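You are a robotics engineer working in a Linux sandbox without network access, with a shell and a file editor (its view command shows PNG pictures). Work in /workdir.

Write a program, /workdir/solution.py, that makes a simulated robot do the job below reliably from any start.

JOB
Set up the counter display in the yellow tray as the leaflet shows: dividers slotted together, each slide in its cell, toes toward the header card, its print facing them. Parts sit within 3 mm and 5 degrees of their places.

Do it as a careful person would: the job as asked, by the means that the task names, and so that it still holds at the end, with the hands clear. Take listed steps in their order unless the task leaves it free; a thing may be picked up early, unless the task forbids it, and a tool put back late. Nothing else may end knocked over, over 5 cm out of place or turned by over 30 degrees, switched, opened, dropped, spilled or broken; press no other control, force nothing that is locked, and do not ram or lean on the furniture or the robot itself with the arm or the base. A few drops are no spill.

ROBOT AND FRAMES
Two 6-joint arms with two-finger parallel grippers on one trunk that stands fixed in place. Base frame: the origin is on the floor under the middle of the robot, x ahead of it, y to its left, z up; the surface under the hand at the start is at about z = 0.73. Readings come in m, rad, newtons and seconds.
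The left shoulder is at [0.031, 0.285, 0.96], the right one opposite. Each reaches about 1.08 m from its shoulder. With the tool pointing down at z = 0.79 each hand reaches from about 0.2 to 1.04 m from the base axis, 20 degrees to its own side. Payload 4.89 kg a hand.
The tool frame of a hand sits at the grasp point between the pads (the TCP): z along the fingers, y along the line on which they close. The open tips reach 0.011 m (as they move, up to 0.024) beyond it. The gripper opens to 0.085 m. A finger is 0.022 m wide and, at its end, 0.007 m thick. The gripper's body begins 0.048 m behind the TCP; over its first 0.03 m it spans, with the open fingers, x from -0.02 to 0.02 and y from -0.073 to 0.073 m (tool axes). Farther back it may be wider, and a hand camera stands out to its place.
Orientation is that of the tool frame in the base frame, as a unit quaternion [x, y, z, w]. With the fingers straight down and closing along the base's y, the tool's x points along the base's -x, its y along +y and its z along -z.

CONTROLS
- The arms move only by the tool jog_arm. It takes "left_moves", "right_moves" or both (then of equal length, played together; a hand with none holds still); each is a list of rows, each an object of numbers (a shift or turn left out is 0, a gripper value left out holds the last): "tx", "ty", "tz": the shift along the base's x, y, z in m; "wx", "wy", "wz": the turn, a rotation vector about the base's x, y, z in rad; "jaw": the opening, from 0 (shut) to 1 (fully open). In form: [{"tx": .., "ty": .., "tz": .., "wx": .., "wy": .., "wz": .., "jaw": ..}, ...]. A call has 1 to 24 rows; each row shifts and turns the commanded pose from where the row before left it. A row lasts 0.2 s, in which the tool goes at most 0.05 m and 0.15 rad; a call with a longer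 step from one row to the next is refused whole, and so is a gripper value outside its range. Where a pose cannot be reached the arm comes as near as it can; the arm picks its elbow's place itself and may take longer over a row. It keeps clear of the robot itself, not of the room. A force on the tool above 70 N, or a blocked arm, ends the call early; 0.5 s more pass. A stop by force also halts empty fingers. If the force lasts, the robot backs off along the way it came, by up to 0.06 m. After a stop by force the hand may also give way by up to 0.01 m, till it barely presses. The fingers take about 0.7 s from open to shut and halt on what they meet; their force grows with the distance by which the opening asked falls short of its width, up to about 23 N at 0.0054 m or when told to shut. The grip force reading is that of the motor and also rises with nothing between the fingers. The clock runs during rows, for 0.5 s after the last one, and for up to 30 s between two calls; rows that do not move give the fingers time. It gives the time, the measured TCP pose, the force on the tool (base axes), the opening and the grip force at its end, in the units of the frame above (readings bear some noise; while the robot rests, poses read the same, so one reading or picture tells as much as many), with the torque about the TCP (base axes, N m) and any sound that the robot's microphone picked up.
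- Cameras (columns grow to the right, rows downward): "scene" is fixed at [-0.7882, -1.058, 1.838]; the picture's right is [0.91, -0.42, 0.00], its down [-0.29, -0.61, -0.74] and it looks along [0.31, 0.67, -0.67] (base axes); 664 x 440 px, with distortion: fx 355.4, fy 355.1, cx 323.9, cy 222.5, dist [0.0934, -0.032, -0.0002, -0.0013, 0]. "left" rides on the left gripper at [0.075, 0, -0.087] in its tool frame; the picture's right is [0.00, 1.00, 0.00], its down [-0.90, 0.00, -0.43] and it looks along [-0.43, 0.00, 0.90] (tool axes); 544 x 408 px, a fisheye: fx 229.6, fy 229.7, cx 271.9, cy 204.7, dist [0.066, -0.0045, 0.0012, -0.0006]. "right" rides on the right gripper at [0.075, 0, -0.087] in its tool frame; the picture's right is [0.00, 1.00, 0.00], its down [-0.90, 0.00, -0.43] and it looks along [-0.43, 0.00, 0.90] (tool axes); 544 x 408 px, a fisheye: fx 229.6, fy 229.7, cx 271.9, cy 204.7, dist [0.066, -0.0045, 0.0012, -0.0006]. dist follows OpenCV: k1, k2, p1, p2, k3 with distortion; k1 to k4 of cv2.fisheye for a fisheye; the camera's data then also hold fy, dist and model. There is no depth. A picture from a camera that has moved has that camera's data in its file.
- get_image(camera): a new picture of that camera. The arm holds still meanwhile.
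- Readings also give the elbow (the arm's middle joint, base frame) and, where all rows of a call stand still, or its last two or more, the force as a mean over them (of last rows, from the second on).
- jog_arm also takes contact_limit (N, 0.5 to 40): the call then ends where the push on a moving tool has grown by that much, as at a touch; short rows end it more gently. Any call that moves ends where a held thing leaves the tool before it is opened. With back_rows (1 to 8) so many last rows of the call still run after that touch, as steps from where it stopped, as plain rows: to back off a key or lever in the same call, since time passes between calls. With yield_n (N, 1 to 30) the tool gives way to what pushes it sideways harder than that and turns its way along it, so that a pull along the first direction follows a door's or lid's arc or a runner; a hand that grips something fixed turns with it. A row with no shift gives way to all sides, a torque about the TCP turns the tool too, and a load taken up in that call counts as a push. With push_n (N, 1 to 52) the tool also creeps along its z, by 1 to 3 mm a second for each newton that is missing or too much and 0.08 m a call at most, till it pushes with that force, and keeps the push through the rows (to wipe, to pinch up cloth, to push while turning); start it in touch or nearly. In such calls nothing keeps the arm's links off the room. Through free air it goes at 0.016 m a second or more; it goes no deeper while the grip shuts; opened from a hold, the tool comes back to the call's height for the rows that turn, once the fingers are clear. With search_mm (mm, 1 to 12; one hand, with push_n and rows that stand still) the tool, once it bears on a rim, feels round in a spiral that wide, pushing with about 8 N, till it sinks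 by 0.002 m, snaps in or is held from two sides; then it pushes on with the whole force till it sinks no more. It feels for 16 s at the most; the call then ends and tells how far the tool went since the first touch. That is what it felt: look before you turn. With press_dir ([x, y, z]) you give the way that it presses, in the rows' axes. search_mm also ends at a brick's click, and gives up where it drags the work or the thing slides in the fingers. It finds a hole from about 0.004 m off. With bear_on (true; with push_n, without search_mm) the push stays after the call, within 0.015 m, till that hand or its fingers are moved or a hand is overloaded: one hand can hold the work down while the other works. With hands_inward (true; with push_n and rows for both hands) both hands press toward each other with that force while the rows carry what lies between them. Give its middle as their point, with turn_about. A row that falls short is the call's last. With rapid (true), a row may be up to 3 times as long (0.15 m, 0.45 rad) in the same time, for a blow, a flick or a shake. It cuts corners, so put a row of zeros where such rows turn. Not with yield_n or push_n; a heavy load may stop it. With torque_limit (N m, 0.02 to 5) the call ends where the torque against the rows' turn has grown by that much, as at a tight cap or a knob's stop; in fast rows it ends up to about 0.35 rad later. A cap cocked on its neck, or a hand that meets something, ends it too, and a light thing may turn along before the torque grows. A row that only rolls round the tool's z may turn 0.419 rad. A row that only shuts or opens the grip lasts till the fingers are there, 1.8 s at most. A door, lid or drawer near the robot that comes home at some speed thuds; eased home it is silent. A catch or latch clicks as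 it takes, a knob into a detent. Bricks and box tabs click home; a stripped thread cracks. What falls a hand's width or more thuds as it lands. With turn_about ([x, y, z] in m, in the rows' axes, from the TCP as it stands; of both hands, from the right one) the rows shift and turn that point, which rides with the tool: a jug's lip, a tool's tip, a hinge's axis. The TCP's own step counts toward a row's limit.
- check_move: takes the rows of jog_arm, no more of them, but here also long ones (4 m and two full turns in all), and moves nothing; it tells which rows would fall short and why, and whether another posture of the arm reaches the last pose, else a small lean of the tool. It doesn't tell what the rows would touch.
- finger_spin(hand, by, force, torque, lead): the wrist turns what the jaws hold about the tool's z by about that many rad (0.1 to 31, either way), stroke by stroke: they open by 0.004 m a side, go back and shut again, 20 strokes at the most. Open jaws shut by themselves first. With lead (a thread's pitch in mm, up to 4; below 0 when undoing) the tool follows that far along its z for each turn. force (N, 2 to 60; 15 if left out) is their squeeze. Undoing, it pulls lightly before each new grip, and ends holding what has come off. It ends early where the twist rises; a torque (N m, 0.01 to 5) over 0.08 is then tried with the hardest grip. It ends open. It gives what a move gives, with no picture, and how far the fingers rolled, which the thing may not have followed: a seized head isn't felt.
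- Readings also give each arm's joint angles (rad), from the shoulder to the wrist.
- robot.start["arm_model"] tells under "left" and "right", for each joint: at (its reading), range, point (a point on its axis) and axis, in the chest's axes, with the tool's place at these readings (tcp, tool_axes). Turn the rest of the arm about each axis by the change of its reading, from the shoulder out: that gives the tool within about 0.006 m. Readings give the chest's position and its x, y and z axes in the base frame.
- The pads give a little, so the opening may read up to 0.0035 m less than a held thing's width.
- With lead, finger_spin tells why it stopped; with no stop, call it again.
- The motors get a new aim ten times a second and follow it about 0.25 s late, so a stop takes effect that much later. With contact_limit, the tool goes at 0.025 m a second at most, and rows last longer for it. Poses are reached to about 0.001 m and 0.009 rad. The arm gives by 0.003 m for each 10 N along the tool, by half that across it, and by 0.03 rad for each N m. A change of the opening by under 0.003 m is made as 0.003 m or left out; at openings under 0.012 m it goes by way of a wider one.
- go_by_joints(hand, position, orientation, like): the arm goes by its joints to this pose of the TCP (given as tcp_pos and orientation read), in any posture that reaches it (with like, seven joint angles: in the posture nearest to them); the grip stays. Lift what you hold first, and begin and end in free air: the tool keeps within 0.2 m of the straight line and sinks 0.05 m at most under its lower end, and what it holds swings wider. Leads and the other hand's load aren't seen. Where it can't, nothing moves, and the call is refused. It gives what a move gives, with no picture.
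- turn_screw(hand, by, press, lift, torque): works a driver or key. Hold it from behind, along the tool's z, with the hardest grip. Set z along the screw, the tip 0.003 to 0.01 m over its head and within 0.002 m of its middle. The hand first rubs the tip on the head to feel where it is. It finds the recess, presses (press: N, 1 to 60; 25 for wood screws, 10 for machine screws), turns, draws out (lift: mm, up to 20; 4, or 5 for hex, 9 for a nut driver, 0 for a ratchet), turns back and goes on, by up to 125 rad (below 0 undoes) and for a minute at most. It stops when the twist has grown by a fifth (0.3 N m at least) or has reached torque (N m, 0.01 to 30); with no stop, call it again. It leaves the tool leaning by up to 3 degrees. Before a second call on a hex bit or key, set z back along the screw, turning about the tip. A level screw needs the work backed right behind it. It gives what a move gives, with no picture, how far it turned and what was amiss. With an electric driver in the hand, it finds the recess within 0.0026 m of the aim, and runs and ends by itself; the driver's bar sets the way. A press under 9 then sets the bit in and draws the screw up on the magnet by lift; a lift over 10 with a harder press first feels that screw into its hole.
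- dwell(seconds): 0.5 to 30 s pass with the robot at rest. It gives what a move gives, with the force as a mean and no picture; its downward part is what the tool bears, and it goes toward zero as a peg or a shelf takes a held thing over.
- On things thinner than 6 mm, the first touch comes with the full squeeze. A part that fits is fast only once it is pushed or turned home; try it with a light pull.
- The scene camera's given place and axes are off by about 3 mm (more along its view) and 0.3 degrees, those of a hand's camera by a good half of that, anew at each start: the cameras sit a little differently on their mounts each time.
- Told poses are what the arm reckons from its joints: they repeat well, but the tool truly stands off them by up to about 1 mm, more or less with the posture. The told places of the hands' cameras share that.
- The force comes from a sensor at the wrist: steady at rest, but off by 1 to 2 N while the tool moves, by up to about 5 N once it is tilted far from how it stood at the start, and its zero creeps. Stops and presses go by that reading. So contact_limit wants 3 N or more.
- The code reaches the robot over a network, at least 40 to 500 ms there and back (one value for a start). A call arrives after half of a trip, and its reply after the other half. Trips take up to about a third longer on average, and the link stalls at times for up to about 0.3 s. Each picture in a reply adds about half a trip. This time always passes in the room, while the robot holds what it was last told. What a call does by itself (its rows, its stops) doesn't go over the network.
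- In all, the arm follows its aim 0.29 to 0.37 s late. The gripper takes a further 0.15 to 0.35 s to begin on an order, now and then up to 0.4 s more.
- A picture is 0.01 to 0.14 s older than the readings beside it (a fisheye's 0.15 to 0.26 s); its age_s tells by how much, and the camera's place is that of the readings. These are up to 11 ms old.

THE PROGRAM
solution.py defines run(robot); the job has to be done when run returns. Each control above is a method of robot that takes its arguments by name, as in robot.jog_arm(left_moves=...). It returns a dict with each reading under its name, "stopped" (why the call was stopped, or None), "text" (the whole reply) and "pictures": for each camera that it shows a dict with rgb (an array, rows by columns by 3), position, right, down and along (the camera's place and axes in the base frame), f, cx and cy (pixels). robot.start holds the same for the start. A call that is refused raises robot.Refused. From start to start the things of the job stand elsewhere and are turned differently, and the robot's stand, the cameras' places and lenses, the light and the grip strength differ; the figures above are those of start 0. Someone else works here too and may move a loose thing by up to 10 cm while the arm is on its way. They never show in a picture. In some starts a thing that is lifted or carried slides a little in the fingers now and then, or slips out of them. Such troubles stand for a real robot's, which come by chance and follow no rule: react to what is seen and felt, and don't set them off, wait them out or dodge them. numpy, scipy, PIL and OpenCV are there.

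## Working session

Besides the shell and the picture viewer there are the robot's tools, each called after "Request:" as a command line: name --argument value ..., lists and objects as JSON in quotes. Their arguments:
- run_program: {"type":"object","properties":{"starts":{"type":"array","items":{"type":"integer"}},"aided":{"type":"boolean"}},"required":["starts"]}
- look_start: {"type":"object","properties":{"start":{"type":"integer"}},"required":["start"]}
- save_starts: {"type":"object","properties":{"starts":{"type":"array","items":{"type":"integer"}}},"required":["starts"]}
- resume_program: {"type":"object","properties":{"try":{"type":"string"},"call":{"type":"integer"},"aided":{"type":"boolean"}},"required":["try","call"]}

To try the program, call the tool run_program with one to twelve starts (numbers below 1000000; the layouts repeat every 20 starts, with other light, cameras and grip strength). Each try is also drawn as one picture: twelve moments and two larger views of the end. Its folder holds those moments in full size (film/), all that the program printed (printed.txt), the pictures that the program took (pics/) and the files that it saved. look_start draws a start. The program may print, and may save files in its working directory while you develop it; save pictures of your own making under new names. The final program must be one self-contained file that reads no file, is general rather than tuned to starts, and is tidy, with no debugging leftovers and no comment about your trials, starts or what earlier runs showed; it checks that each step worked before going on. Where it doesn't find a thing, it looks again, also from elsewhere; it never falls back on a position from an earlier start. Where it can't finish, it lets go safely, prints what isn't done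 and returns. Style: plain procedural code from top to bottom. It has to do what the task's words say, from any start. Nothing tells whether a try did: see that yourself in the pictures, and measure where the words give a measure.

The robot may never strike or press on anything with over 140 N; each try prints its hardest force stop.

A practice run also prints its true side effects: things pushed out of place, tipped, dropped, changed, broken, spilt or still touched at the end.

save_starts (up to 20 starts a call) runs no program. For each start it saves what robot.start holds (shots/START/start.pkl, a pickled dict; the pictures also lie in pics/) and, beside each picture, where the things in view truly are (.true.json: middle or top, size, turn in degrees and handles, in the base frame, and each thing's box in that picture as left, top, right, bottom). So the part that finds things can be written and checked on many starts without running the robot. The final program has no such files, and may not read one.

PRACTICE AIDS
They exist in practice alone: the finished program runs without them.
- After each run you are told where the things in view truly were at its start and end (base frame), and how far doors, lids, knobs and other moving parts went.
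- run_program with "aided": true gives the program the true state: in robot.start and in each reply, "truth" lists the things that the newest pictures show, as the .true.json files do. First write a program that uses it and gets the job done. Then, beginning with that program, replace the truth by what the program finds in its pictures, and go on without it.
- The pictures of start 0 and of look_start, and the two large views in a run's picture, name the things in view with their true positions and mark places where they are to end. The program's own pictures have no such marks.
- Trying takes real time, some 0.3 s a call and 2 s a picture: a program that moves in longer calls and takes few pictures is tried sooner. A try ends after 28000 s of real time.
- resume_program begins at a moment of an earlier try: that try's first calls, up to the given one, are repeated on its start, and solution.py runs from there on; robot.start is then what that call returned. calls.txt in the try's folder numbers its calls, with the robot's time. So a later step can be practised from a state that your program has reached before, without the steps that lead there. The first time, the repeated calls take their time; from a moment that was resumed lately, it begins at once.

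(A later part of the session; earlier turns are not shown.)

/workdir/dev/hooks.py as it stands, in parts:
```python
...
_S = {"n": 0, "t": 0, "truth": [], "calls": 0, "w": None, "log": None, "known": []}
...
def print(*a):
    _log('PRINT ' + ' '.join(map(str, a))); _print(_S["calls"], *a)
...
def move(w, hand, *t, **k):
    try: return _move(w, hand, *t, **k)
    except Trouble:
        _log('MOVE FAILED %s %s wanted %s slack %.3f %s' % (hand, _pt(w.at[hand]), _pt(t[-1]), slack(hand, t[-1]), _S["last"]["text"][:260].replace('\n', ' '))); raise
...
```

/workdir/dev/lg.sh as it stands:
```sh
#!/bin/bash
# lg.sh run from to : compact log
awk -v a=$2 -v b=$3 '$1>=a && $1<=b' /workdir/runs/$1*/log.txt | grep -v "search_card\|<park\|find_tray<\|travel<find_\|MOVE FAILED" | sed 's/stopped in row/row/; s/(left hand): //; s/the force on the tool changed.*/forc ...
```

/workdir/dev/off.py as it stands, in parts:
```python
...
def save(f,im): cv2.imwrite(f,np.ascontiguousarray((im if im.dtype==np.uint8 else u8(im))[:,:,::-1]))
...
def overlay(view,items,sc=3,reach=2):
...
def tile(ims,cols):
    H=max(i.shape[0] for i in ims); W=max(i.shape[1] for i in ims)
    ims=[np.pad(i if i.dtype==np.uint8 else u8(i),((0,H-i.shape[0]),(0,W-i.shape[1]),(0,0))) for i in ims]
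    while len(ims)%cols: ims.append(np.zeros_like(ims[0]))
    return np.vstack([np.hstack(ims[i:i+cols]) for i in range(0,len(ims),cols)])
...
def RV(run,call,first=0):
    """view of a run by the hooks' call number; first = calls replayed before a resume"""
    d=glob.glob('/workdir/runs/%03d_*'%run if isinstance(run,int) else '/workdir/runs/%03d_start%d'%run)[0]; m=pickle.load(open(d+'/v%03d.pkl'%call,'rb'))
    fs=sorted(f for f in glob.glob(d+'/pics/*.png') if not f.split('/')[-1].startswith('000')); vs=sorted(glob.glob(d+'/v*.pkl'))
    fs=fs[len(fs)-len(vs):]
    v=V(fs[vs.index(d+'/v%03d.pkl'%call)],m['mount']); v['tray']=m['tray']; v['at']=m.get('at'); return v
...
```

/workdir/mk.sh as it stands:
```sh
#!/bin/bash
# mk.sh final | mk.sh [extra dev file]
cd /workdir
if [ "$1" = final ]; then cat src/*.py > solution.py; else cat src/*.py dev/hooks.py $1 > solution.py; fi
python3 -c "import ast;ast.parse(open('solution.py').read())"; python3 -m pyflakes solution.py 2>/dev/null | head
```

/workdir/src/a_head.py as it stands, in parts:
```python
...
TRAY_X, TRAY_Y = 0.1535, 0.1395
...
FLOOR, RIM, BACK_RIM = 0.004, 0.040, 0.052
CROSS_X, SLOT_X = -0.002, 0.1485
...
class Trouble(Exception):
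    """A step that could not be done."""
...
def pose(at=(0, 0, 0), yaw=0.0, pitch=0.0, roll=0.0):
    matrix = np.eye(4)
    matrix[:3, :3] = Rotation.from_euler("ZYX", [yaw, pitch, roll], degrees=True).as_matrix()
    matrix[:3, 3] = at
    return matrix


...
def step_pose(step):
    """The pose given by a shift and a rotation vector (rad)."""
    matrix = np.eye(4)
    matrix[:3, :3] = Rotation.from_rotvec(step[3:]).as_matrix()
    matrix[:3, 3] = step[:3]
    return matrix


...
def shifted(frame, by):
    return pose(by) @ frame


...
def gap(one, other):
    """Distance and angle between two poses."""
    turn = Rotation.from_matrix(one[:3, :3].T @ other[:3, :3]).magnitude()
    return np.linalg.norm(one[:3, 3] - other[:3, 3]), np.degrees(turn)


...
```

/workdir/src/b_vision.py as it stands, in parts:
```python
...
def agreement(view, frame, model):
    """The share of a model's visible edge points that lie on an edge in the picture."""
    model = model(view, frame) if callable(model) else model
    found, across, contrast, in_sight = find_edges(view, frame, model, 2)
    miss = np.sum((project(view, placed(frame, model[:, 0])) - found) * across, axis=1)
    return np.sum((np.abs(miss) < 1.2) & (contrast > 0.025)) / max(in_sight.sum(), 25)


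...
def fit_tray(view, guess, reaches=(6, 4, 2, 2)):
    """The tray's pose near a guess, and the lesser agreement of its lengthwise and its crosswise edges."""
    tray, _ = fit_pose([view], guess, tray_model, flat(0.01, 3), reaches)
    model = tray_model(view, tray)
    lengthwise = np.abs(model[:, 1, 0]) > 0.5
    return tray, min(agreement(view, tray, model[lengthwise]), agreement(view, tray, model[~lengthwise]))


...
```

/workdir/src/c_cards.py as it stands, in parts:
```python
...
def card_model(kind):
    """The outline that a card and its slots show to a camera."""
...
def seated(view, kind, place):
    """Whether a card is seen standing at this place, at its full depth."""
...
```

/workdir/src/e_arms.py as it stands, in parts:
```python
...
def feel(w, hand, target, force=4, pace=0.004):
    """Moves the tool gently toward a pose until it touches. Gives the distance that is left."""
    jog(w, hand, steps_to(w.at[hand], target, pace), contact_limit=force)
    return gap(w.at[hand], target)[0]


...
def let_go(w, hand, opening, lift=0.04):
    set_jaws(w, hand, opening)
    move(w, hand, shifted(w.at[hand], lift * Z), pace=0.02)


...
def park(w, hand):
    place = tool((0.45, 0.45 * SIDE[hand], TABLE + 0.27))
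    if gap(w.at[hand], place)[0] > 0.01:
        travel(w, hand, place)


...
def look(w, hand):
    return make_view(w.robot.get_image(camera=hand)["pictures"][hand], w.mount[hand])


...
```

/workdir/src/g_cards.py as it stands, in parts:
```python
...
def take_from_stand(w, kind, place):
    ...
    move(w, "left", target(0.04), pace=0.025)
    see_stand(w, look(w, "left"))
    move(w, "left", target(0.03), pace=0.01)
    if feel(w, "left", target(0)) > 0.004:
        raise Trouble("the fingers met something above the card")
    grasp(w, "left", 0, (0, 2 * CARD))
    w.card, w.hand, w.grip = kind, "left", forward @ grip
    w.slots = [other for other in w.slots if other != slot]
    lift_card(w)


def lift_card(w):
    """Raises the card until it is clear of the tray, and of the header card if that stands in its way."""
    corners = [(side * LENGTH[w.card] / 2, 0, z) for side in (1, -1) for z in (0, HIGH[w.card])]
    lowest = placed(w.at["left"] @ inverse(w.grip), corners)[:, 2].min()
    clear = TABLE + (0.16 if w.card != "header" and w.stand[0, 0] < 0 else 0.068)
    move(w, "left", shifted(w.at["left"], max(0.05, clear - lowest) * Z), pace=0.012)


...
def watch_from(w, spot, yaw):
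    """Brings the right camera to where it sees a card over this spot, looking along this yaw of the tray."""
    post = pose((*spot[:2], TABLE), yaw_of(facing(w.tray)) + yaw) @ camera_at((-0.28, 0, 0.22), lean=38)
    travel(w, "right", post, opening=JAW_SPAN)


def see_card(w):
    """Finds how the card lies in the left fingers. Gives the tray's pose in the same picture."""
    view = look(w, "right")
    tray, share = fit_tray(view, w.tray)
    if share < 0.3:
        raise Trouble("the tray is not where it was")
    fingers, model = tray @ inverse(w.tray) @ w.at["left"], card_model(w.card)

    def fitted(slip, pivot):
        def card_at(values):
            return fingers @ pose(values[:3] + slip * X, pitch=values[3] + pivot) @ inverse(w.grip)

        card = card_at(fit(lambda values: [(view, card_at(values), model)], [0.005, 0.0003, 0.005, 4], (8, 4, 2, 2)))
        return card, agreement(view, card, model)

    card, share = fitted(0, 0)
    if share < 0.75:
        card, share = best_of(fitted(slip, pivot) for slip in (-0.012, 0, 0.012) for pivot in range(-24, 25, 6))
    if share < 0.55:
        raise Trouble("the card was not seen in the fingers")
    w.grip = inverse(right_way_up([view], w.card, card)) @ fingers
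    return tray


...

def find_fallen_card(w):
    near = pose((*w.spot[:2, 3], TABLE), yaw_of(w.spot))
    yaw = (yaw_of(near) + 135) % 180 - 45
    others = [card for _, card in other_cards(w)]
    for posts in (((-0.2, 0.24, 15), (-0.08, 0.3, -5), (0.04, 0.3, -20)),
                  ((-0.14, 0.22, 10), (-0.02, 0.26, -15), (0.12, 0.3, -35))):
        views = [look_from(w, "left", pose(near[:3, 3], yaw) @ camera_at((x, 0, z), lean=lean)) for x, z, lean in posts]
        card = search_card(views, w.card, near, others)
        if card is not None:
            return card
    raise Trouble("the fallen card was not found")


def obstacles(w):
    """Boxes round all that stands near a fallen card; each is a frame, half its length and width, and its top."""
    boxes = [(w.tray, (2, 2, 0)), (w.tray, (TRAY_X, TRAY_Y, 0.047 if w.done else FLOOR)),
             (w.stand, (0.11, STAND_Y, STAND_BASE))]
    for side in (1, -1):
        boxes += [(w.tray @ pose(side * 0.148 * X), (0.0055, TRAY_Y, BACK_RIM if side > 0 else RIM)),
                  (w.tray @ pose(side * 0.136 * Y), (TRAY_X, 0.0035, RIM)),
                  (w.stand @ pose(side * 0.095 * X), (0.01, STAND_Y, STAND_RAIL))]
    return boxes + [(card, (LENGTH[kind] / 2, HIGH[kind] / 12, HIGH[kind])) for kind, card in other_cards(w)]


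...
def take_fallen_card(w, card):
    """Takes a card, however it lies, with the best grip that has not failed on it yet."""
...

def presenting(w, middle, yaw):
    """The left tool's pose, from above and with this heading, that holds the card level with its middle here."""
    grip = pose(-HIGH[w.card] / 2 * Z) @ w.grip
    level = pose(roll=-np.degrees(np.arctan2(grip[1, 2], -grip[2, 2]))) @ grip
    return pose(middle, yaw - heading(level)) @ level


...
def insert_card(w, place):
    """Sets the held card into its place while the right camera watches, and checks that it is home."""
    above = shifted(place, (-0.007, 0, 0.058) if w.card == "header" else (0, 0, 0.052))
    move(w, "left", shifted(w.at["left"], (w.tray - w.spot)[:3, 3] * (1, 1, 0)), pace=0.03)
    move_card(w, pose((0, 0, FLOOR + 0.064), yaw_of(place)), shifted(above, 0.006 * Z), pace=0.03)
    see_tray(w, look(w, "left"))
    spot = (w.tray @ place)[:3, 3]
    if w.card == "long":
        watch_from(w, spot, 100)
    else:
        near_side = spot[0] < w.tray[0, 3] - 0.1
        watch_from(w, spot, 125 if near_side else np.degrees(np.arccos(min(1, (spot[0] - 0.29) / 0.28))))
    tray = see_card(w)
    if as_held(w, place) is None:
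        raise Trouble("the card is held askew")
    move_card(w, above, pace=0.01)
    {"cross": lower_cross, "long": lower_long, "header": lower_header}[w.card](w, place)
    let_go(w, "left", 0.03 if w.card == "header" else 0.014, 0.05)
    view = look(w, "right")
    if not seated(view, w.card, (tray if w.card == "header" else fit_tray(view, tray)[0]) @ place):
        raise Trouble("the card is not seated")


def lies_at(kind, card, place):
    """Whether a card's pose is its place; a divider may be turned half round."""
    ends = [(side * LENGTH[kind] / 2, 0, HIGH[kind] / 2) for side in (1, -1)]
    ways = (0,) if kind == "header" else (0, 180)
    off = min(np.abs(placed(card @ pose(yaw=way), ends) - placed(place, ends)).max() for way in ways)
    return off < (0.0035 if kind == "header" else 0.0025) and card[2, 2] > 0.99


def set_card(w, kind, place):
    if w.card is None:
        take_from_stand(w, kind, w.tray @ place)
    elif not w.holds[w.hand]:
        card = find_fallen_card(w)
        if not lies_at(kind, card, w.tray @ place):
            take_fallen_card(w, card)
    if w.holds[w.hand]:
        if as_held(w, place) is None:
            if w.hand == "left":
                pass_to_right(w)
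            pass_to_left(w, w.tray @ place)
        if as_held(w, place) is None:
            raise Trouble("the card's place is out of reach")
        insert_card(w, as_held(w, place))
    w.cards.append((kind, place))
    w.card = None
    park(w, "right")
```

```bash
cd /workdir && dev/lg.sh 017 30 255 200 | grep -v "find_fallen_card: LOOK left $" | head -220
```

```text
 30   82 jog: l [863.5 279.9 776.9] h-15.2 F[0.0, 0.1, 0.2] w2.9 g24.6 
 31   85 jog: l [863.4 279.8 838.3] h-15.2 F[-0.3, -1.3, -0.2] w2.9 g24.5 
 32   88 DROP in insert_card row 3 of 11 at [785.0 93.9 838.1] h-15.2
 33   89 PRINT Trying again: the left hand did not get to its place (dropped on purpose).
 34   94 jog: l [449.6 449.9 1000.3] h-0.1 F[-0.3, -0.3, -0.1] w14.8 g0.1 
 35   99 jog: l [675.3 50.4 1043.7] h-0.1 F[-0.3, 0.1, -0.5] w85.2 g0.1 
 37  104 jog: l [449.7 450.2 1000.5] h0.5 F[-0.1, -0.3, -0.1] w85.2 g0.1 
 38  109 jog: l [757.1 -7.3 904.8] h74.8 F[-0.2, -0.6, 0.5] w85.2 g0.1 
 40  112 jog: l [781.5 81.4 936.8] h74.5 F[-0.2, -0.3, 0.3] w85.2 g0.1 
 42  115 jog: l [806.5 172.1 923.2] h75.1 F[-0.6, 0.1, 0.4] w85.2 g0.1 
 43  115 find_fallen_card: CARD [818.4 167.4 733.6] y-13.8 p-0.3 r85.2
 44  123 jog: l [704.6 200.5 919.5] h-13.7 F[0.0, 0.1, 0.5] w45.2 g0.1 
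 46  131 jog: l [704.5 200.3 790.2] h-14.3 F[-0.1, -0.6, 0.3] w45.2 g0.0 
 47  136 jog: l [704.0 196.9 755.3] h-13.7 F[-0.7, 0.1, 0.5] w45.2 g0.0 STOP row 21 force
 48  138 jog: l [704.5 196.9 756.5] h-13.7 F[-0.5, 0.6, 3.1] w0.0 g18.9 
 49  140 jog: l [704.5 196.9 756.5] h-13.7 F[-0.5, 0.5, 3.0] w0.0 g19.6 
 50  142 jog: l [704.6 197.0 755.4] h-13.7 F[-0.5, -0.7, -0.7] w44.9 g0.2 
 50  142 PRINT Trying again: the left fingers did not get hold.
 51  146 jog: l [449.3 449.0 999.7] h-0.2 F[0.0, 0.3, 0.0] w44.9 g0.1 
 52  151 jog: l [674.9 51.0 1043.4] h0.5 F[-0.9, 0.1, 0.6] w84.8 g0.2 
 54  156 jog: l [450.9 449.4 999.2] h-0.3 F[-0.1, -0.4, 0.4] w84.8 g0.1 
 55  161 jog: l [796.9 81.7 905.6] h76.2 F[-1.0, 0.3, 0.1] w84.8 g0.0 
 57  164 jog: l [819.8 172.0 937.2] h76.0 F[0.2, -0.4, -0.3] w84.8 g0.1 
 59  167 jog: l [841.7 262.1 922.6] h76.0 F[-0.4, -0.2, -0.1] w84.8 g0.1 
 60  167 find_fallen_card: CARD [815.8 153.0 732.1] y-10.9 p-0.1 r88.5
 61  174 jog: l [700.1 177.3 920.2] h-10.8 F[-0.4, 0.7, 0.7] w44.9 g0.0 
 63  182 jog: l [699.9 177.0 787.2] h-10.8 F[0.4, 0.4, 0.4] w44.9 g0.1 
 64  187 jog: l [700.1 174.8 752.3] h-10.8 F[-0.5, -0.3, 1.1] w44.9 g0.5 STOP row 21 force
 65  189 jog: l [700.6 174.6 753.7] h-10.6 F[-0.5, 0.8, 2.8] w34.1 g28.7 
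 66  192 jog: l [699.8 174.6 819.2] h-10.7 F[-0.1, 0.3, 0.3] w34.1 g28.6 
 67  194 jog: l [623.3 8.4 818.9] h-10.7 F[0.1, 0.7, 0.0] w34.1 g28.7 
 68  196 jog: l [620.5 -9.4 836.0] h-2.4 F[-0.5, -0.2, -0.4] w34.1 g29.2 
 69  201 jog: r [762.3 -178.8 927.6] h97.9 F[-0.1, 0.6, 0.1] w85.2 g0.0 
 70  201 see_card: LOOK right three-s[0.738, -0.015, 0.814] y-3 t92
 70  201 see_card: tray [738.7 -15.9 730.0] y-2.1 sh0.84
 70  201 see_card: WAYUP kept True 0.337 0.004
 70  201 pass_to_right: GRIP [-117.4 21.4 17.0] y179.8 r-90.0 intray [-1.0 17.0 85.1] y-0.1 p-0.2 r90.1
 71  207 jog: r [450.0 -450.3 999.0] h-0.2 F[0.3, 0.9, -0.1] w85.2 g0.0 
 73  215 SOUND heard: thud
 73  215 jog: l [733.1 224.6 1031.2] h-135.2 F[0.2, -0.1, 1.1] w0.0 g23.8 STOP row 8 the held thing left the tool
 73  215 PRINT Trying again: the left hand did not get to its place (row 8 the held thing left the tool
 75  222 jog: l [449.3 450.5 998.5] h-0.0 F[0.3, -0.2, 0.7] w0.0 g23.6 
 76  227 jog: l [674.8 49.6 1043.2] h0.1 F[-0.4, 0.8, 0.1] w85.2 g0.1 
 78  232 jog: l [450.7 450.3 1000.5] h-0.0 F[0.3, -0.2, -0.1] w85.2 g0.2 
 80  239 jog: l [730.9 60.4 905.5] h134.8 F[0.0, 0.1, 0.8] w85.2 g0.2 
 82  242 jog: l [666.4 124.9 936.9] h134.8 F[-0.2, -0.2, 0.0] w85.2 g0.0 
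 84  245 jog: l [600.6 191.4 922.5] h134.7 F[-0.6, 0.3, -0.4] w85.2 g0.1 
 85  245 find_fallen_card: CARD [634.4 153.2 773.2] y-125.4 p0.4 r-85.6
 87  258 jog: l [651.0 181.0 918.9] h-125.5 F[-1.2, 0.1, 0.2] w45.2 g0.1 
 88  263 jog: l [649.5 182.0 828.9] h-125.4 F[-0.5, 0.4, 0.3] w45.2 g0.1 
 89  268 jog: l [651.0 180.4 790.5] h-125.5 F[0.0, 0.0, 0.5] w45.2 g0.1 
 90  270 jog: l [651.0 180.4 790.6] h-125.5 F[0.0, -0.1, 0.5] w34.1 g28.3 
 91  272 jog: l [651.2 180.7 840.6] h-125.5 F[-0.4, 0.3, -0.4] w34.1 g28.5 
 92  275 jog: l [755.9 12.4 841.0] h-125.5 F[-0.6, 0.4, -0.1] w34.1 g27.8 
 93  281 jog: l [705.9 -14.1 836.4] h-2.3 F[0.4, 0.4, 0.4] w34.1 g28.9 
 94  286 jog: r [760.8 -180.3 927.5] h97.6 F[-0.3, 0.9, -0.1] w85.2 g0.0 
 95  286 see_card: LOOK right three-s[0.739, -0.015, 0.818] y-2 t94
 95  286 see_card: tray [739.0 -15.8 730.0] y-2.1 sh0.84
 95  286 see_card: WAYUP kept True 0.289 0.019
 95  286 pass_to_right: GRIP [-32.6 -18.2 16.7] y179.9 r90.0 intray [0.1 -17.4 88.2] y0.0 p0.1 r-90.2
 96  292 jog: r [449.7 -450.5 999.6] h-0.1 F[0.3, 0.4, 0.0] w85.2 g0.1 
 97  297 jog: l [627.7 118.3 1027.1] h45.1 F[0.7, 0.0, 0.9] w34.1 g28.9 
 99  304 jog: r [509.5 8.2 1009.6] h45.5 F[2.0, 3.3, 1.5] w30.4 g0.0 
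100  308 jog: r [551.4 51.9 1009.4] h44.8 F[2.0, 3.2, 1.2] w30.4 g0.1 
101  311 jog: r [551.3 52.0 1009.9] h44.9 F[2.1, 3.4, 1.8] w3.6 g24.3 
102  313 jog: l [627.5 117.6 1027.3] h45.2 F[0.3, 0.4, 0.4] w60.8 g0.1 
103  315 jog: l [644.4 101.4 1092.7] h45.2 F[0.2, 0.1, 0.5] w60.8 g0.0 
104  319 jog: r [551.2 52.0 1009.5] h45.1 F[2.1, 3.7, 1.4] w2.9 g24.4 
105  321 jog: l [646.1 145.9 1081.4] h45.1 F[-0.3, 0.5, 0.2] w29.6 g0.0 
106  325 jog: l [644.9 145.7 1030.4] h45.1 F[0.3, 0.3, 0.5] w29.6 g0.0 
107  327 jog: l [644.9 145.7 1030.5] h45.0 F[0.2, 0.1, 0.3] w2.9 g23.8 
108  329 jog: r [551.1 51.8 1009.5] h45.1 F[1.7, 3.9, 1.6] w30.0 g0.0 
109  331 jog: r [502.2 2.0 1009.5] h45.1 F[2.2, 3.4, 1.1] w30.0 g0.0 
110  336 jog: r [449.9 -450.2 999.8] h-0.2 F[-0.2, 0.3, 0.4] w30.0 g0.0 
111  339 jog: l [737.8 -15.0 1029.9] h45.1 F[0.6, 0.9, 0.8] w2.9 g24.4 
112  344 jog: l [736.1 -15.1 830.3] h-92.4 F[-0.5, 0.8, 0.7] w2.9 g24.2 
113  344 insert_card: LOOK left three-s[0.736, -0.016, 0.809] y-92 t0
113  344 see_tray: tray [739.3 -14.5 730.0] y-2.4 sh0.99
114  350 jog: r [569.6 -7.4 927.9] h-2.4 F[0.6, 0.9, 0.1] w85.2 g0.1 
115  350 see_card: LOOK right 
115  350 see_card: tray [739.5 -15.9 730.0] y-2.2 sh0.71
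115  350 see_card: WAYUP kept True 0.449 0.030
115  350 insert_card: GRIP [-0.4 0.1 37.9] y180.0 p-0.1 r180.0 intray [-3.5 -0.9 62.4] y-90.1 p0.2 r-0.5
116  352 jog: l [737.5 -13.9 824.1] h-92.4 F[0.0, 0.1, 0.6] w2.9 g24.4 
117  354 jog: l [737.6 -15.4 822.8] h-92.5 F[-0.2, -0.4, 0.3] w2.9 g24.7 
118  357 jog: l [737.4 -15.5 805.2] h-92.5 F[0.6, 0.1, 1.4] w2.9 g24.3 
119  360 jog: l [737.6 -15.7 796.4] h-92.4 F[-0.2, 0.1, 0.3] w2.9 g24.1 
120  363 jog: l [737.7 -15.5 783.2] h-92.4 F[-0.3, 0.2, 0.6] w2.9 g24.6 
121  365 jog: l [737.7 -15.5 783.2] h-92.4 F[-0.4, 0.3, 0.6] w14.0 g0.0 
122  367 jog: l [737.4 -15.5 833.2] h-92.4 F[-0.2, 0.9, -0.2] w14.0 g0.1 
123  367 insert_card: LOOK right display[0.739, -0.016, 0.756] y-92 t0 three-s[0.738, -0.017, 0.751] y-92 t0
123  367 insert_card: tray [739.9 -17.5 730.0] y-2.2 sh0.97
123  367 insert_card: SEATED True
124  372 jog: r [449.9 -449.7 999.9] h0.1 F[-0.4, 0.4, 0.2] w85.2 g0.0 
124  372 === 4 set_card ('long', array([[ 1.   ,  0.   ,  0.   , -0.002],
126  380 jog: l [779.3 250.5 967.2] h87.5 F[0.0, -0.4, 0.1] w85.2 g0.1 
127  380 find_stand: LOOK left 
127  380 find_stand: found [863.5 279.9 730.0] y-15.3
128  389 jog: l [822.1 211.9 919.8] h-15.1 F[-0.4, 0.1, 0.3] w15.6 g0.1 
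129  389 take_from_stand: LOOK left 
129  389 see_stand: fit [863.3 280.4 730.0] y-15.3 sh0.95
130  392 jog: l [822.3 212.9 817.0] h-15.4 F[0.5, 0.1, 0.2] w15.6 g0.1 
131  392 take_from_stand: LOOK left 
131  392 see_stand: fit [863.0 280.4 730.0] y-15.5 sh0.94
132  394 jog: l [821.1 213.0 806.5] h-15.4 F[-0.1, 0.0, 1.0] w15.6 g0.1 
133  397 jog: l [821.8 213.1 777.1] h-15.4 F[-0.2, 0.3, 1.0] w15.6 g0.0 
134  399 jog: l [821.8 212.9 777.2] h-15.7 F[-0.6, -0.2, 0.4] w3.2 g23.9 
135  402 jog: l [821.5 212.7 836.9] h-15.9 F[-0.3, -0.1, 0.0] w2.9 g24.1 
136  405 DROP in insert_card row 7 of 9 at [717.9 -8.0 837.4] h-15.9
137  406 PRINT Trying again: the left hand did not get to its place (dropped on purpose).
138  411 jog: l [450.5 449.1 999.5] h-0.1 F[0.8, 0.0, 0.0] w14.8 g0.0 
139  417 jog: l [675.1 50.1 1042.9] h0.3 F[-0.1, 0.3, 0.4] w85.2 g0.0 
141  422 jog: l [449.6 449.1 999.3] h-0.2 F[-0.2, -0.4, 0.6] w85.2 g0.0 
142  427 jog: l [710.9 -114.0 905.5] h74.3 F[-0.1, -0.3, 0.1] w85.2 g0.0 
144  430 jog: l [735.3 -26.6 937.2] h74.0 F[0.3, 0.2, 1.0] w85.2 g0.1 
146  433 jog: l [760.9 64.4 922.1] h74.1 F[0.5, -0.2, 0.7] w85.2 g0.2 
147  433 find_fallen_card: CARD [748.5 8.2 771.1] y-15.6 p-5.1 r89.6
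148  441 jog: l [775.9 1.2 920.9] h-15.2 F[-0.2, 0.6, 0.1] w45.2 g0.1 
149  446 jog: l [775.9 1.4 829.8] h-15.8 F[0.1, 0.4, 0.9] w45.2 g0.1 
150  452 jog: l [777.4 -0.8 791.2] h-15.6 F[-0.5, 0.8, 0.9] w45.2 g0.0 
151  454 jog: l [777.4 -0.8 791.4] h-15.6 F[-0.6, 1.1, 0.8] w34.1 g28.3 
152  456 jog: l [777.6 -0.7 841.3] h-15.6 F[-0.3, 0.2, -0.8] w34.1 g29.2 
153  457 jog: l [769.2 -25.3 841.9] h-15.6 F[-0.2, 0.3, 0.6] w34.1 g28.7 
154  459 jog: l [771.9 -18.2 835.3] h-2.5 F[0.1, 0.1, 0.9] w34.1 g28.7 
155  464 jog: r [760.1 -182.6 927.8] h97.7 F[0.2, 0.3, 0.5] w85.2 g0.1 
156  464 see_card: LOOK right one-slo[0.739, -0.017, 0.818] y-2 t91
156  464 see_card: tray [739.6 -17.3 730.0] y-2.2 sh0.79
156  464 see_card: WAYUP kept True 0.346 0.032
156  464 pass_to_right: GRIP [32.5 17.8 16.8] y179.9 r-90.0 intray [0.3 16.2 87.8] y-0.1 p0.3 r89.9
157  470 jog: r [449.9 -450.1 999.8] h0.0 F[-0.1, 0.5, 0.2] w85.2 g0.0 
158  476 jog: l [681.4 173.7 1027.5] h45.3 F[0.2, 0.2, 0.4] w34.1 g28.4 
160  484 jog: r [508.6 9.0 1008.0] h-135.8 F[2.3, 4.0, 1.5] w30.0 g0.1 
161  488 jog: r [551.7 52.5 1009.7] h-135.3 F[1.7, 3.3, 2.2] w30.0 g0.1 
162  490 jog: r [551.7 52.5 1009.7] h-136.0 F[2.6, 3.6, 2.1] w3.2 g24.3 
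163  492 jog: l [681.3 173.7 1027.6] h45.3 F[0.3, -0.2, 0.6] w60.8 g0.0 
164  494 jog: l [698.4 156.2 1093.1] h45.3 F[0.4, 0.5, -0.1] w60.8 g0.0 
165  500 jog: r [551.9 52.5 1009.3] h45.0 F[2.3, 3.4, 1.4] w2.9 g24.1 
166  502 jog: l [637.9 139.6 1081.9] h44.7 F[0.0, 0.1, -0.1] w29.6 g0.0 
167  506 jog: l [640.3 139.8 1031.2] h45.2 F[-0.1, 0.4, 0.5] w29.6 g0.1 
168  508 jog: l [640.1 139.9 1031.2] h45.1 F[-0.9, 1.1, 0.4] w3.2 g24.5 
169  510 jog: r [552.1 52.3 1009.4] h45.0 F[2.2, 4.1, 1.9] w30.0 g0.0 
170  512 jog: r [502.7 3.1 1009.8] h45.0 F[2.9, 4.6, 1.8] w30.0 g0.0 
171  517 jog: r [448.9 -450.5 999.9] h0.2 F[0.2, -0.2, 0.3] w30.0 g0.1 
172  520 jog: l [723.3 -31.7 1031.3] h45.2 F[0.1, 0.8, 0.8] w2.9 g24.3 
173  523 jog: l [712.0 -82.6 830.9] h-2.3 F[-0.3, 0.6, 0.4] w2.9 g23.7 
174  523 insert_card: LOOK left one-slo[0.733, -0.083, 0.809] y-2 t0
174  523 see_tray: tray [739.5 -15.5 730.0] y-2.4 sh0.99
175  529 jog: r [756.2 -246.9 928.1] h97.3 F[-0.5, 0.6, 0.5] w85.2 g0.0 
176  529 see_card: LOOK right 
176  529 see_card: tray [739.7 -17.5 730.0] y-2.2 sh0.72
176  529 see_card: WAYUP kept True 0.224 0.058
176  529 insert_card: GRIP [-20.7 -0.1 38.3] y-180.0 p0.1 r-180.0 intray [-4.0 -67.9 62.5] y0.2 p-0.1
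177  531 jog: l [714.4 -81.5 824.5] h-2.3 F[0.0, 1.1, 0.5] w2.9 g24.4 
178  533 jog: l [715.4 -81.6 814.2] h-2.7 F[-0.1, 0.7, 0.7] w2.9 g24.1 
179  535 jog: l [715.5 -81.6 814.3] h-2.3 F[0.2, 0.8, 0.7] w2.9 g23.8 
180  538 jog: l [715.6 -81.5 793.2] h-2.4 F[-0.3, 0.9, 0.8] w2.9 g23.9 
181  541 jog: l [712.5 -81.5 793.2] h-2.4 F[0.6, 0.9, 0.2] w2.9 g23.5 
182  543 jog: l [712.6 -81.8 783.3] h-2.4 F[0.0, 0.8, 0.9] w2.9 g24.4 
183  545 jog: l [712.6 -81.8 783.4] h-2.4 F[0.2, 0.8, 1.0] w14.0 g0.2 
184  547 jog: l [712.3 -81.7 833.1] h-2.4 F[0.5, 0.4, -0.2] w14.0 g0.1 
185  547 insert_card: LOOK right one-slo[0.734, -0.083, 0.751] y-2 t0
185  547 insert_card: tray [739.0 -16.9 730.0] y-2.3 sh0.94
185  547 insert_card: SEATED True
186  552 jog: r [450.9 -450.0 1000.1] h0.5 F[-0.4, 0.5, -0.3] w85.2 g0.0 
186  552 === 5 set_card ('long', array([[ 1.   ,  0.   ,  0.   , -0.002],
187  558 jog: l [781.4 249.6 966.9] h87.6 F[0.2, 0.2, -0.1] w85.2 g0.0 
188  558 find_stand: LOOK left 
188  558 find_stand: found [863.9 280.8 730.0] y-15.6
189  566 jog: l [832.8 250.0 920.1] h-15.6 F[-0.2, 0.7, 0.2] w16.4 g0.0 
190  566 take_from_stand: LOOK left 
190  566 see_stand: fit [863.4 281.1 730.0] y-15.6 sh0.97
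191  568 jog: l [831.4 250.8 817.4] h-15.6 F[0.1, 1.0, 0.2] w16.4 g0.1 
192  568 take_from_stand: LOOK left 
192  568 see_stand: fit [863.4 281.4 730.0] y-15.7 sh0.98
193  570 jog: l [832.2 250.6 806.9] h-15.6 F[-0.1, 0.2, 1.0] w16.4 g0.1 
194  574 jog: l [832.0 250.4 777.1] h-15.6 F[0.0, 0.8, 0.5] w16.4 g0.0 
195  575 jog: l [831.9 250.1 777.3] h-15.6 F[0.0, 0.7, 0.5] w2.9 g24.2 
196  578 jog: l [832.0 250.3 837.2] h-15.6 F[-0.1, 0.6, 0.1] w2.9 g24.1 
197  582 DROP in insert_card row 8 of 10 at [717.9 -9.4 837.5] h-16.0
198  583 PRINT Trying again: the left hand did not get to its place (dropped on purpose).
199  588 jog: l [450.3 448.9 999.2] h0.0 F[0.2, 0.2, 0.0] w14.8 g0.1 
200  593 jog: l [674.5 51.0 1042.9] h0.1 F[-0.2, 1.1, 0.1] w85.2 g0.0 
202  598 jog: l [450.6 449.2 1000.2] h-0.0 F[0.9, 0.5, 0.4] w85.2 g0.0 
203  604 jog: l [709.6 -115.6 904.2] h73.8 F[-0.5, 1.0, 0.3] w85.2 g0.2 
205  606 jog: l [735.1 -28.0 937.4] h74.1 F[0.2, 0.2, 0.2] w85.2 g0.1 
207  609 jog: l [761.4 62.0 922.1] h74.0 F[0.4, 0.4, 0.1] w85.2 g0.0 
208  609 find_fallen_card: CARD [740.5 -10.4 770.6] y-16.1 p-0.8 r88.0
209  618 jog: l [708.7 1.2 920.6] h-15.9 F[0.2, 0.7, 1.3] w45.2 g0.1 
210  623 jog: l [708.6 1.7 825.7] h-16.2 F[0.0, 0.5, 1.1] w45.2 g0.1 
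211  628 jog: l [708.7 -0.5 787.6] h-16.2 F[-0.3, 0.4, 0.7] w45.2 g0.0 
212  630 jog: l [708.7 -0.5 787.5] h-16.2 F[-0.1, 1.4, 1.0] w34.1 g29.2 
213  632 jog: l [708.7 -0.3 837.9] h-16.2 F[0.4, 0.7, -0.1] w34.1 g28.9 
214  634 jog: l [707.0 -6.4 837.7] h-16.2 F[0.5, 0.7, 0.1] w34.1 g28.9 
215  636 jog: l [705.9 -15.1 835.6] h-2.2 F[0.3, 0.4, 0.7] w34.1 g28.8 
216  641 jog: r [759.4 -181.6 927.8] h97.1 F[-0.4, 0.3, 0.2] w85.2 g0.1 
217  641 see_card: LOOK right 
217  641 see_card: tray [739.0 -16.9 730.0] y-2.3 sh0.75
217  641 see_card: WAYUP kept True 0.337 0.006
217  641 pass_to_right: GRIP [-33.7 18.5 16.9] y179.3 r-90.0 intray [1.1 16.9 87.7] y0.3 p-1.0 r90.0
218  647 jog: r [451.0 -450.7 999.8] h0.2 F[0.4, 0.4, 0.3] w85.2 g0.1 
219  652 jog: l [634.4 126.4 1027.4] h45.0 F[0.1, 0.7, 0.8] w34.1 g28.6 
221  660 jog: r [506.9 8.3 1010.0] h-135.0 F[2.1, 3.8, 2.0] w29.6 g0.0 
222  665 jog: r [550.0 52.0 1009.9] h-135.0 F[1.7, 3.8, 2.2] w29.6 g0.0 
223  667 jog: r [550.3 51.8 1010.0] h-135.0 F[2.6, 3.2, 3.3] w3.6 g24.6 
224  669 jog: l [634.6 126.6 1027.5] h44.8 F[0.3, 0.5, 1.4] w60.1 g0.1 
225  671 jog: l [652.9 110.3 1093.2] h44.8 F[1.3, 0.7, 0.4] w60.1 g0.0 
226  676 jog: r [552.3 52.4 1009.7] h45.1 F[2.6, 3.1, 1.8] w2.9 g24.2 
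227  679 jog: l [639.6 140.3 1082.7] h45.0 F[0.4, -0.3, 1.1] w29.6 g0.0 
228  683 jog: l [639.5 140.5 1031.8] h45.0 F[0.7, 0.9, 0.8] w29.6 g0.0 
229  685 jog: l [639.6 140.4 1031.8] h45.2 F[1.4, -0.2, 0.8] w3.2 g24.0 
230  687 jog: r [552.2 52.5 1009.6] h45.2 F[2.0, 3.8, 1.9] w30.0 g0.1 
231  689 jog: r [503.5 1.9 1010.3] h45.2 F[1.9, 4.3, 2.0] w30.0 g0.1 
232  694 jog: r [449.9 -449.5 1000.8] h0.2 F[-0.3, 0.2, 0.8] w30.0 g0.1 
233  697 jog: l [723.1 -31.8 1031.7] h45.0 F[0.3, 1.1, 0.5] w2.9 g23.5 
234  700 jog: l [714.7 -14.6 831.1] h-2.7 F[0.1, -0.2, 0.7] w2.9 g24.1 
235  700 insert_card: LOOK left one-slo[0.736, -0.015, 0.809] y-3 t0
235  700 see_tray: tray [738.9 -15.2 730.0] y-2.5 sh0.97
236  706 jog: r [758.6 -180.9 928.0] h97.3 F[0.1, 0.4, 0.9] w85.2 g0.1 
237  706 see_card: LOOK right 
237  706 see_card: tray [739.1 -16.8 730.0] y-2.3 sh0.73
```

```bash
cd /workdir && cp -r src bak/src_c6a && python3 - <<'E'
import re
p='src/g_cards.py'; s=open(p).read()
s=s.replace('''def see_card(w):
    """Finds how the card lies in the left fingers.''','''def watch_place(w, place):
    spot = (w.tray @ place)[:3, 3]
    if w.card == "long":
        watch_from(w, spot, 100)
    elif spot[0] < w.tray[0, 3] - 0.1:
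        watch_from(w, spot, 125)
    else:
        watch_from(w, spot, np.degrees(np.arccos(min(1, (spot[0] - 0.29) / 0.28))))


def see_card(w):
    """Finds how the card lies in the left fingers.''')
s=s.replace('''    spot = (w.tray @ place)[:3, 3]
    if w.card == "long":
        watch_from(w, spot, 100)
    else:
        near_side = spot[0] < w.tray[0, 3] - 0.1
        watch_from(w, spot, 125 if near_side else np.degrees(np.arccos(min(1, (spot[0] - 0.29) / 0.28))))
    tray = see_card(w)
''','''    watch_place(w, place)
    tray = see_card(w)
''')
a=s.index('def lies_at('); b=s.index('def set_card(')
s=s[:a]+s[b:]
s=s.replace('''    elif not w.holds[w.hand]:
        card = find_fallen_card(w)
        if not lies_at(kind, card, w.tray @ place):
            take_fallen_card(w, card)
''','''    elif not w.holds[w.hand] and not fell_home(w, place):
        take_fallen_card(w, squared(find_fallen_card(w), w.tray @ place))
''')
s=s.replace('''def find_fallen_card(w):
''','''def fell_home(w, place):
    """Whether the card that has left the fingers stands in its place."""
    watch_place(w, place)
    view = look(w, "right")
    park(w, "right")
    return seated(view, w.card, fit_tray(view, w.tray)[0] @ place)


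def find_fallen_card(w):
''')
s=s.replace('''def obstacles(w):
''','''def squared(card, place):
    """The card's pose, brought into the plane of its place if it is so near to it that it must stand in its slots."""
    normal = place[:3, 1] * np.sign(place[:3, 1] @ card[:3, 1])
    turn, off = np.cross(card[:3, 1], normal), normal @ (place - card)[:3, 3]
    if np.linalg.norm(turn) > 0.25 or abs(turn[2]) > 0.03 or abs(off) > 0.007:
        return card
    return step_pose(np.r_[card[:3, 3] + off * normal, turn]) @ shifted(card, -card[:3, 3])


def obstacles(w):
''')
s=s.replace('''    lift_card(w)
    w.missed = []
''','''    taken = w.at["left"]
    move(w, "left", shifted(taken, 0.02 * Z), pace=0.004)
    if gap(card, w.tray)[0] < TRAY_Y and fit_tray(look(w, "left"), w.tray)[1] < 0.33:
        feel(w, "left", taken)
        let_go(w, "left", opening)
        raise Trouble("the card is wedged in the tray")
    lift_card(w)
    w.missed = []
''')
s=s.replace('max(0.05, clear - lowest)','max(0.03, clear - lowest)')
open(p,'w').write(s)
E
grep -n "def lift_card" -A8 src/g_cards.py; ./mk.sh; sed -n 1,60p dev/off.py
```

```text
72:def lift_card(w):
73-    """Raises the card until it is clear of the tray, and of the header card if that stands in its way."""
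74-    corners = [(side * LENGTH[w.card] / 2, 0, z) for side in (1, -1) for z in (0, HIGH[w.card])]
75-    lowest = placed(w.at["left"] @ inverse(w.grip), corners)[:, 2].min()
76-    clear = TABLE + (0.16 if w.card != "header" and w.stand[0, 0] < 0 else 0.068)
77-    move(w, "left", shifted(w.at["left"], max(0.03, clear - lowest) * Z), pace=0.012)
78-
79-
80-def held(w, card):
import sys,glob,json,pickle,os,numpy as np,cv2
exec(''.join(open(f).read() for f in sorted(glob.glob('/workdir/src/*.py'))))
def lp(f):
    if f.endswith('.pkl'): return list(pickle.load(open(f,'rb'))['pictures'].values())[0]
    d=json.load(open(f[:-4]+'.json')); d['rgb']=cv2.imread(f)[:,:,::-1].copy(); return d
def V(f,m=np.zeros(6)): return make_view(lp(f),np.array(m))
def shot(s,h): return make_view(pickle.load(open(f'/workdir/shots/{s}/start.pkl','rb'))['pictures'][h],np.zeros(6))
def truth(s):
    T={}
    for c in ('scene','left','right'):
        for t in json.load(open(f'/workdir/shots/{s%20}/pics/000_{c}.true.json'))['things']:
            T[(t['name'],tuple(t['centre']))]=t
    return list(T.values())
def u8(rgb): return np.ascontiguousarray(np.clip(rgb*225,0,255).astype(np.uint8))
def save(f,im): cv2.imwrite(f,np.ascontiguousarray((im if im.dtype==np.uint8 else u8(im))[:,:,::-1]))
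def ps(f): 
    e=Rotation.from_matrix(f[:3,:3]).as_euler('ZYX',degrees=True)
    return '[%.1f %.1f %.1f] y%.2f p%.2f r%.2f'%(*(f[:3,3]*1000),*e)
def overlay(view,items,sc=3,reach=2):
    im=cv2.resize(u8(view['rgb']),None,fx=sc,fy=sc,interpolation=cv2.INTER_CUBIC)
    for frame,model in items:
        if callable(model): model=model(view,frame)
        q,n,c,s=find_edges(view,frame,model,reach); p=project(view,placed(frame,model[:,0]))
        ok=(np.abs(np.sum((p-q)*n,1))<1)&(c>0.025)
        for a,o,ss in zip(p,ok,s):
            if np.abs(a).max()<2000: cv2.circle(im,tuple(int(round(((x+0.5)*sc-0.5)*16)) for x in a),18,(0,160,0) if o else (255,0,0) if ss else (0,0,255),-1,cv2.LINE_AA,4)
    return im
def tile(ims,cols):
    H=max(i.shape[0] for i in ims); W=max(i.shape[1] for i in ims)
    ims=[np.pad(i if i.dtype==np.uint8 else u8(i),((0,H-i.shape[0]),(0,W-i.shape[1]),(0,0))) for i in ims]
    while len(ims)%cols: ims.append(np.zeros_like(ims[0]))
    return np.vstack([np.hstack(ims[i:i+cols]) for i in range(0,len(ims),cols)])
np.set_printoptions(precision=4,suppress=True,linewidth=170)
def RV(run,call,first=0):
    """view of a run by the hooks' call number; first = calls replayed before a resume"""
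    d=glob.glob('/workdir/runs/%03d_*'%run if isinstance(run,int) else '/workdir/runs/%03d_start%d'%run)[0]; m=pickle.load(open(d+'/v%03d.pkl'%call,'rb'))
    fs=sorted(f for f in glob.glob(d+'/pics/*.png') if not f.split('/')[-1].startswith('000')); vs=sorted(glob.glob(d+'/v*.pkl'))
    fs=fs[len(fs)-len(vs):]
    v=V(fs[vs.index(d+'/v%03d.pkl'%call)],m['mount']); v['tray']=m['tray']; v['at']=m.get('at'); return v
def zoom(v,P,half=(90,60),sc=4):
    q=project(v,P).astype(int); im=np.pad(u8(v['rgb']),((200,200),(200,200),(0,0)))
    return cv2.resize(im[q[1]+200-half[1]:q[1]+200+half[1],q[0]+200-half[0]:q[0]+200+half[0]],None,fx=sc,fy=sc,interpolation=cv2.INTER_CUBIC)
```

```bash
cd /workdir && python3 - <<'E'
p='src/g_cards.py'; s=open(p).read()
a=s.index('def fell_home('); b=s.index('def find_fallen_card(')
s=s[:a]+s[b:]
a=s.index('def squared('); b=s.index('def obstacles(')
s=s[:a]+s[b:]
s=s.replace('''def presenting(w, middle, yaw):
''','''def retake_card(w, place):
    """Takes up the card that has left the fingers, unless it has fallen home. One that is nearly in the plane
    of its place stands in its slots, and so exactly in that plane."""
    card, plane = find_fallen_card(w), w.tray @ place
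    normal = plane[:3, 1] * np.sign(plane[:3, 1] @ card[:3, 1])
    turn, off = np.cross(card[:3, 1], normal), normal @ (plane - card)[:3, 3]
    if np.linalg.norm(turn) < 0.25 and abs(turn[2]) < 0.03 and abs(off) < 0.007:
        park(w, "left")
        watch_place(w, place)
        view = look(w, "right")
        if seated(view, w.card, fit_tray(view, w.tray)[0] @ place):
            return
        park(w, "right")
        card = step_pose(np.r_[card[:3, 3] + off * normal, turn]) @ shifted(card, -card[:3, 3])
    take_fallen_card(w, card)


def presenting(w, middle, yaw):
''')
s=s.replace('''    elif not w.holds[w.hand] and not fell_home(w, place):
        take_fallen_card(w, squared(find_fallen_card(w), w.tray @ place))
''','''    elif not w.holds[w.hand]:
        retake_card(w, place)
''')
open(p,'w').write(s)
E
cat > dev/unseat.py <<'E'

# pretend that each card is not seated, the first _K times it is looked at
_U = {"n": 0}
_seated2 = seated
def seated(view, kind, place):
    out = _seated2(view, kind, place); _U["n"] += 1
    return out and _U["n"] > _U["k"]
_persist2 = persist
def persist(w, step, *a):
    if step.__name__ in ("set_slide", "check_slides", "check_display"): _S["step"] += 1; return
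    _U.update(n=0, k=2)
    return _persist2(w, step, *a)
E
./mk.sh dev/unseat.py
```

```text
(no output)
```

Request:
run_program --starts '[105]' --aided true

```text
start 105: the program ran to its end; ended at 378 s after 166 calls; force stops 0; side effects: none; picture: runs/018_start105/film.png
truly, at the start (base frame, m): display tray middle [0.72, 0.154, 0.756], turned 93.0 degrees; three-slot divider middle [0.853, 0.429, 0.755], turned 1.0 degrees; one-slot divider middle [0.852, 0.467, 0.755], turned 1.0 degrees; one-slot divider middle [0.854, 0.391, 0.755], turned 1.0 degrees; one-slot divider middle [0.855, 0.353, 0.755], turned 1.0 degrees; header card middle [0.851, 0.502, 0.805], turned 1.0 degrees; blue slide middle [0.81, -0.138, 0.752], turned -97.0 degrees; blue slide middle [0.627, -0.223, 0.752], turned -95.0 degrees; pink slide middle [0.836, -0.308, 0.752], turned -89.0 degrees; pink slide middle [0.634, -0.044, 0.752], turned -95.0 degrees; orange slide middle [0.651, -0.326, 0.752], turned -77.0 degrees; orange slide middle [0.818, -0.046, 0.752], turned -96.0 degrees; green slide middle [0.656, -0.124, 0.752], turned -91.0 degrees; green slide middle [0.851, -0.225, 0.752], turned -83.0 degrees; card stand middle [0.853, 0.429, 0.741], turned -89.0 degrees
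truly, at the end (base frame, m): display tray middle [0.694, 0.152, 0.756], turned 93.0 degrees; three-slot divider middle [0.696, 0.152, 0.751], turned -88.0 degrees; one-slot divider middle [0.852, 0.467, 0.755], turned 1.0 degrees; one-slot divider middle [0.854, 0.391, 0.755], turned 1.0 degrees; one-slot divider middle [0.854, 0.353, 0.755], turned 1.0 degrees; header card middle [0.851, 0.501, 0.805], turned 1.0 degrees; blue slide middle [0.81, -0.138, 0.752], turned -97.0 degrees; blue slide middle [0.627, -0.223, 0.752], turned -95.0 degrees; pink slide middle [0.836, -0.308, 0.752], turned -89.0 degrees; pink slide middle [0.634, -0.044, 0.752], turned -95.0 degrees; orange slide middle [0.651, -0.326, 0.752], turned -77.0 degrees; orange slide middle [0.818, -0.046, 0.752], turned -96.0 degrees; green slide middle [0.656, -0.124, 0.752], turned -91.0 degrees; green slide middle [0.851, -0.225, 0.752], turned -83.0 degrees; yellow sole layer middle [0.655, 0.694, 0.745], turned -90.0 degrees
52 Trying again: the card is not seated.
69 Trying again: the fallen card was not found.
85 Trying again: the fallen card was not found.
101 Trying again: the fallen card was not found.
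117 Trying again: the fallen card was not found.
133 Trying again: the fallen card was not found.
149 Trying again: the fallen card was not found.
165 Stopped: the fallen card was not found. Not done: the cross divider, a long divider, a long divider, a long divider, keeping the tray within reach, a slide (blue), a slide (blue), a slide (pink), a slide (pink), a slide (orange), a slide (orange), a slide (green), a slide (green), checking the slides, the header card, putting the tray back, the last check.
166 END real 377 s, sim 378 s, calls 166, looks 66
```

```bash
cd /workdir && grep "search_card\|CARD" runs/018*/log.txt | head -20; dev/lg.sh 018 52 70; python3 - <<'E'
exec(open('dev/off.py').read())
import glob
vs=[int(f[-7:-4]) for f in sorted(glob.glob('runs/018*/v*.pkl'))]
vs=[v for v in vs if 56<v<70]; print(vs)
V_=[RV(18,c) for c in vs[-6:]]
place=V_[0]['tray']@pose((CROSS_X,0,FLOOR),90)
save('pics/a.png',tile([overlay(v,[(place,card_model('cross'))],sc=1.25 if 0 else 1) for v in V_],3))
print([agreement(v,place,card_model('cross')) for v in V_])
E
```

```text
 63  153 find_fallen_card<retake_card: CARD None
 69  164 find_fallen_card<retake_card: CARD None
 79  188 find_fallen_card<retake_card: CARD None
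 85  198 find_fallen_card<retake_card: CARD None
 95  222 find_fallen_card<retake_card: CARD None
101  233 find_fallen_card<retake_card: CARD None
111  257 find_fallen_card<retake_card: CARD None
117  268 find_fallen_card<retake_card: CARD None
127  292 find_fallen_card<retake_card: CARD None
133  303 find_fallen_card<retake_card: CARD None
143  327 find_fallen_card<retake_card: CARD None
149  338 find_fallen_card<retake_card: CARD None
159  362 find_fallen_card<retake_card: CARD None
165  372 find_fallen_card<retake_card: CARD None
 52  125 insert_card: LOOK right three-s[0.696, 0.152, 0.751] y-88 t0
 52  125 insert_card: tray [693.1 152.7 730.0] y-177.8 sh0.99
 52  125 seated: SEATED True
 52  125 PRINT Trying again: the card is not seated.
 59  148 find_fallen_card: LOOK left 
 61  150 find_fallen_card: LOOK left 
 63  153 find_fallen_card: LOOK left 
 63  153 find_fallen_card: CARD None
 65  158 find_fallen_card: LOOK left 
 67  161 find_fallen_card: LOOK left 
 69  164 find_fallen_card: LOOK left 
 69  164 find_fallen_card: CARD None
 69  164 PRINT Trying again: the fallen card was not found.
[59, 61, 63, 65, 67, 69]
[np.float64(0.75), np.float64(0.8308823529411765), np.float64(0.8161764705882353), np.float64(0.7352941176470589), np.float64(0.5882352941176471), np.float64(0.7132352941176471)]
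```

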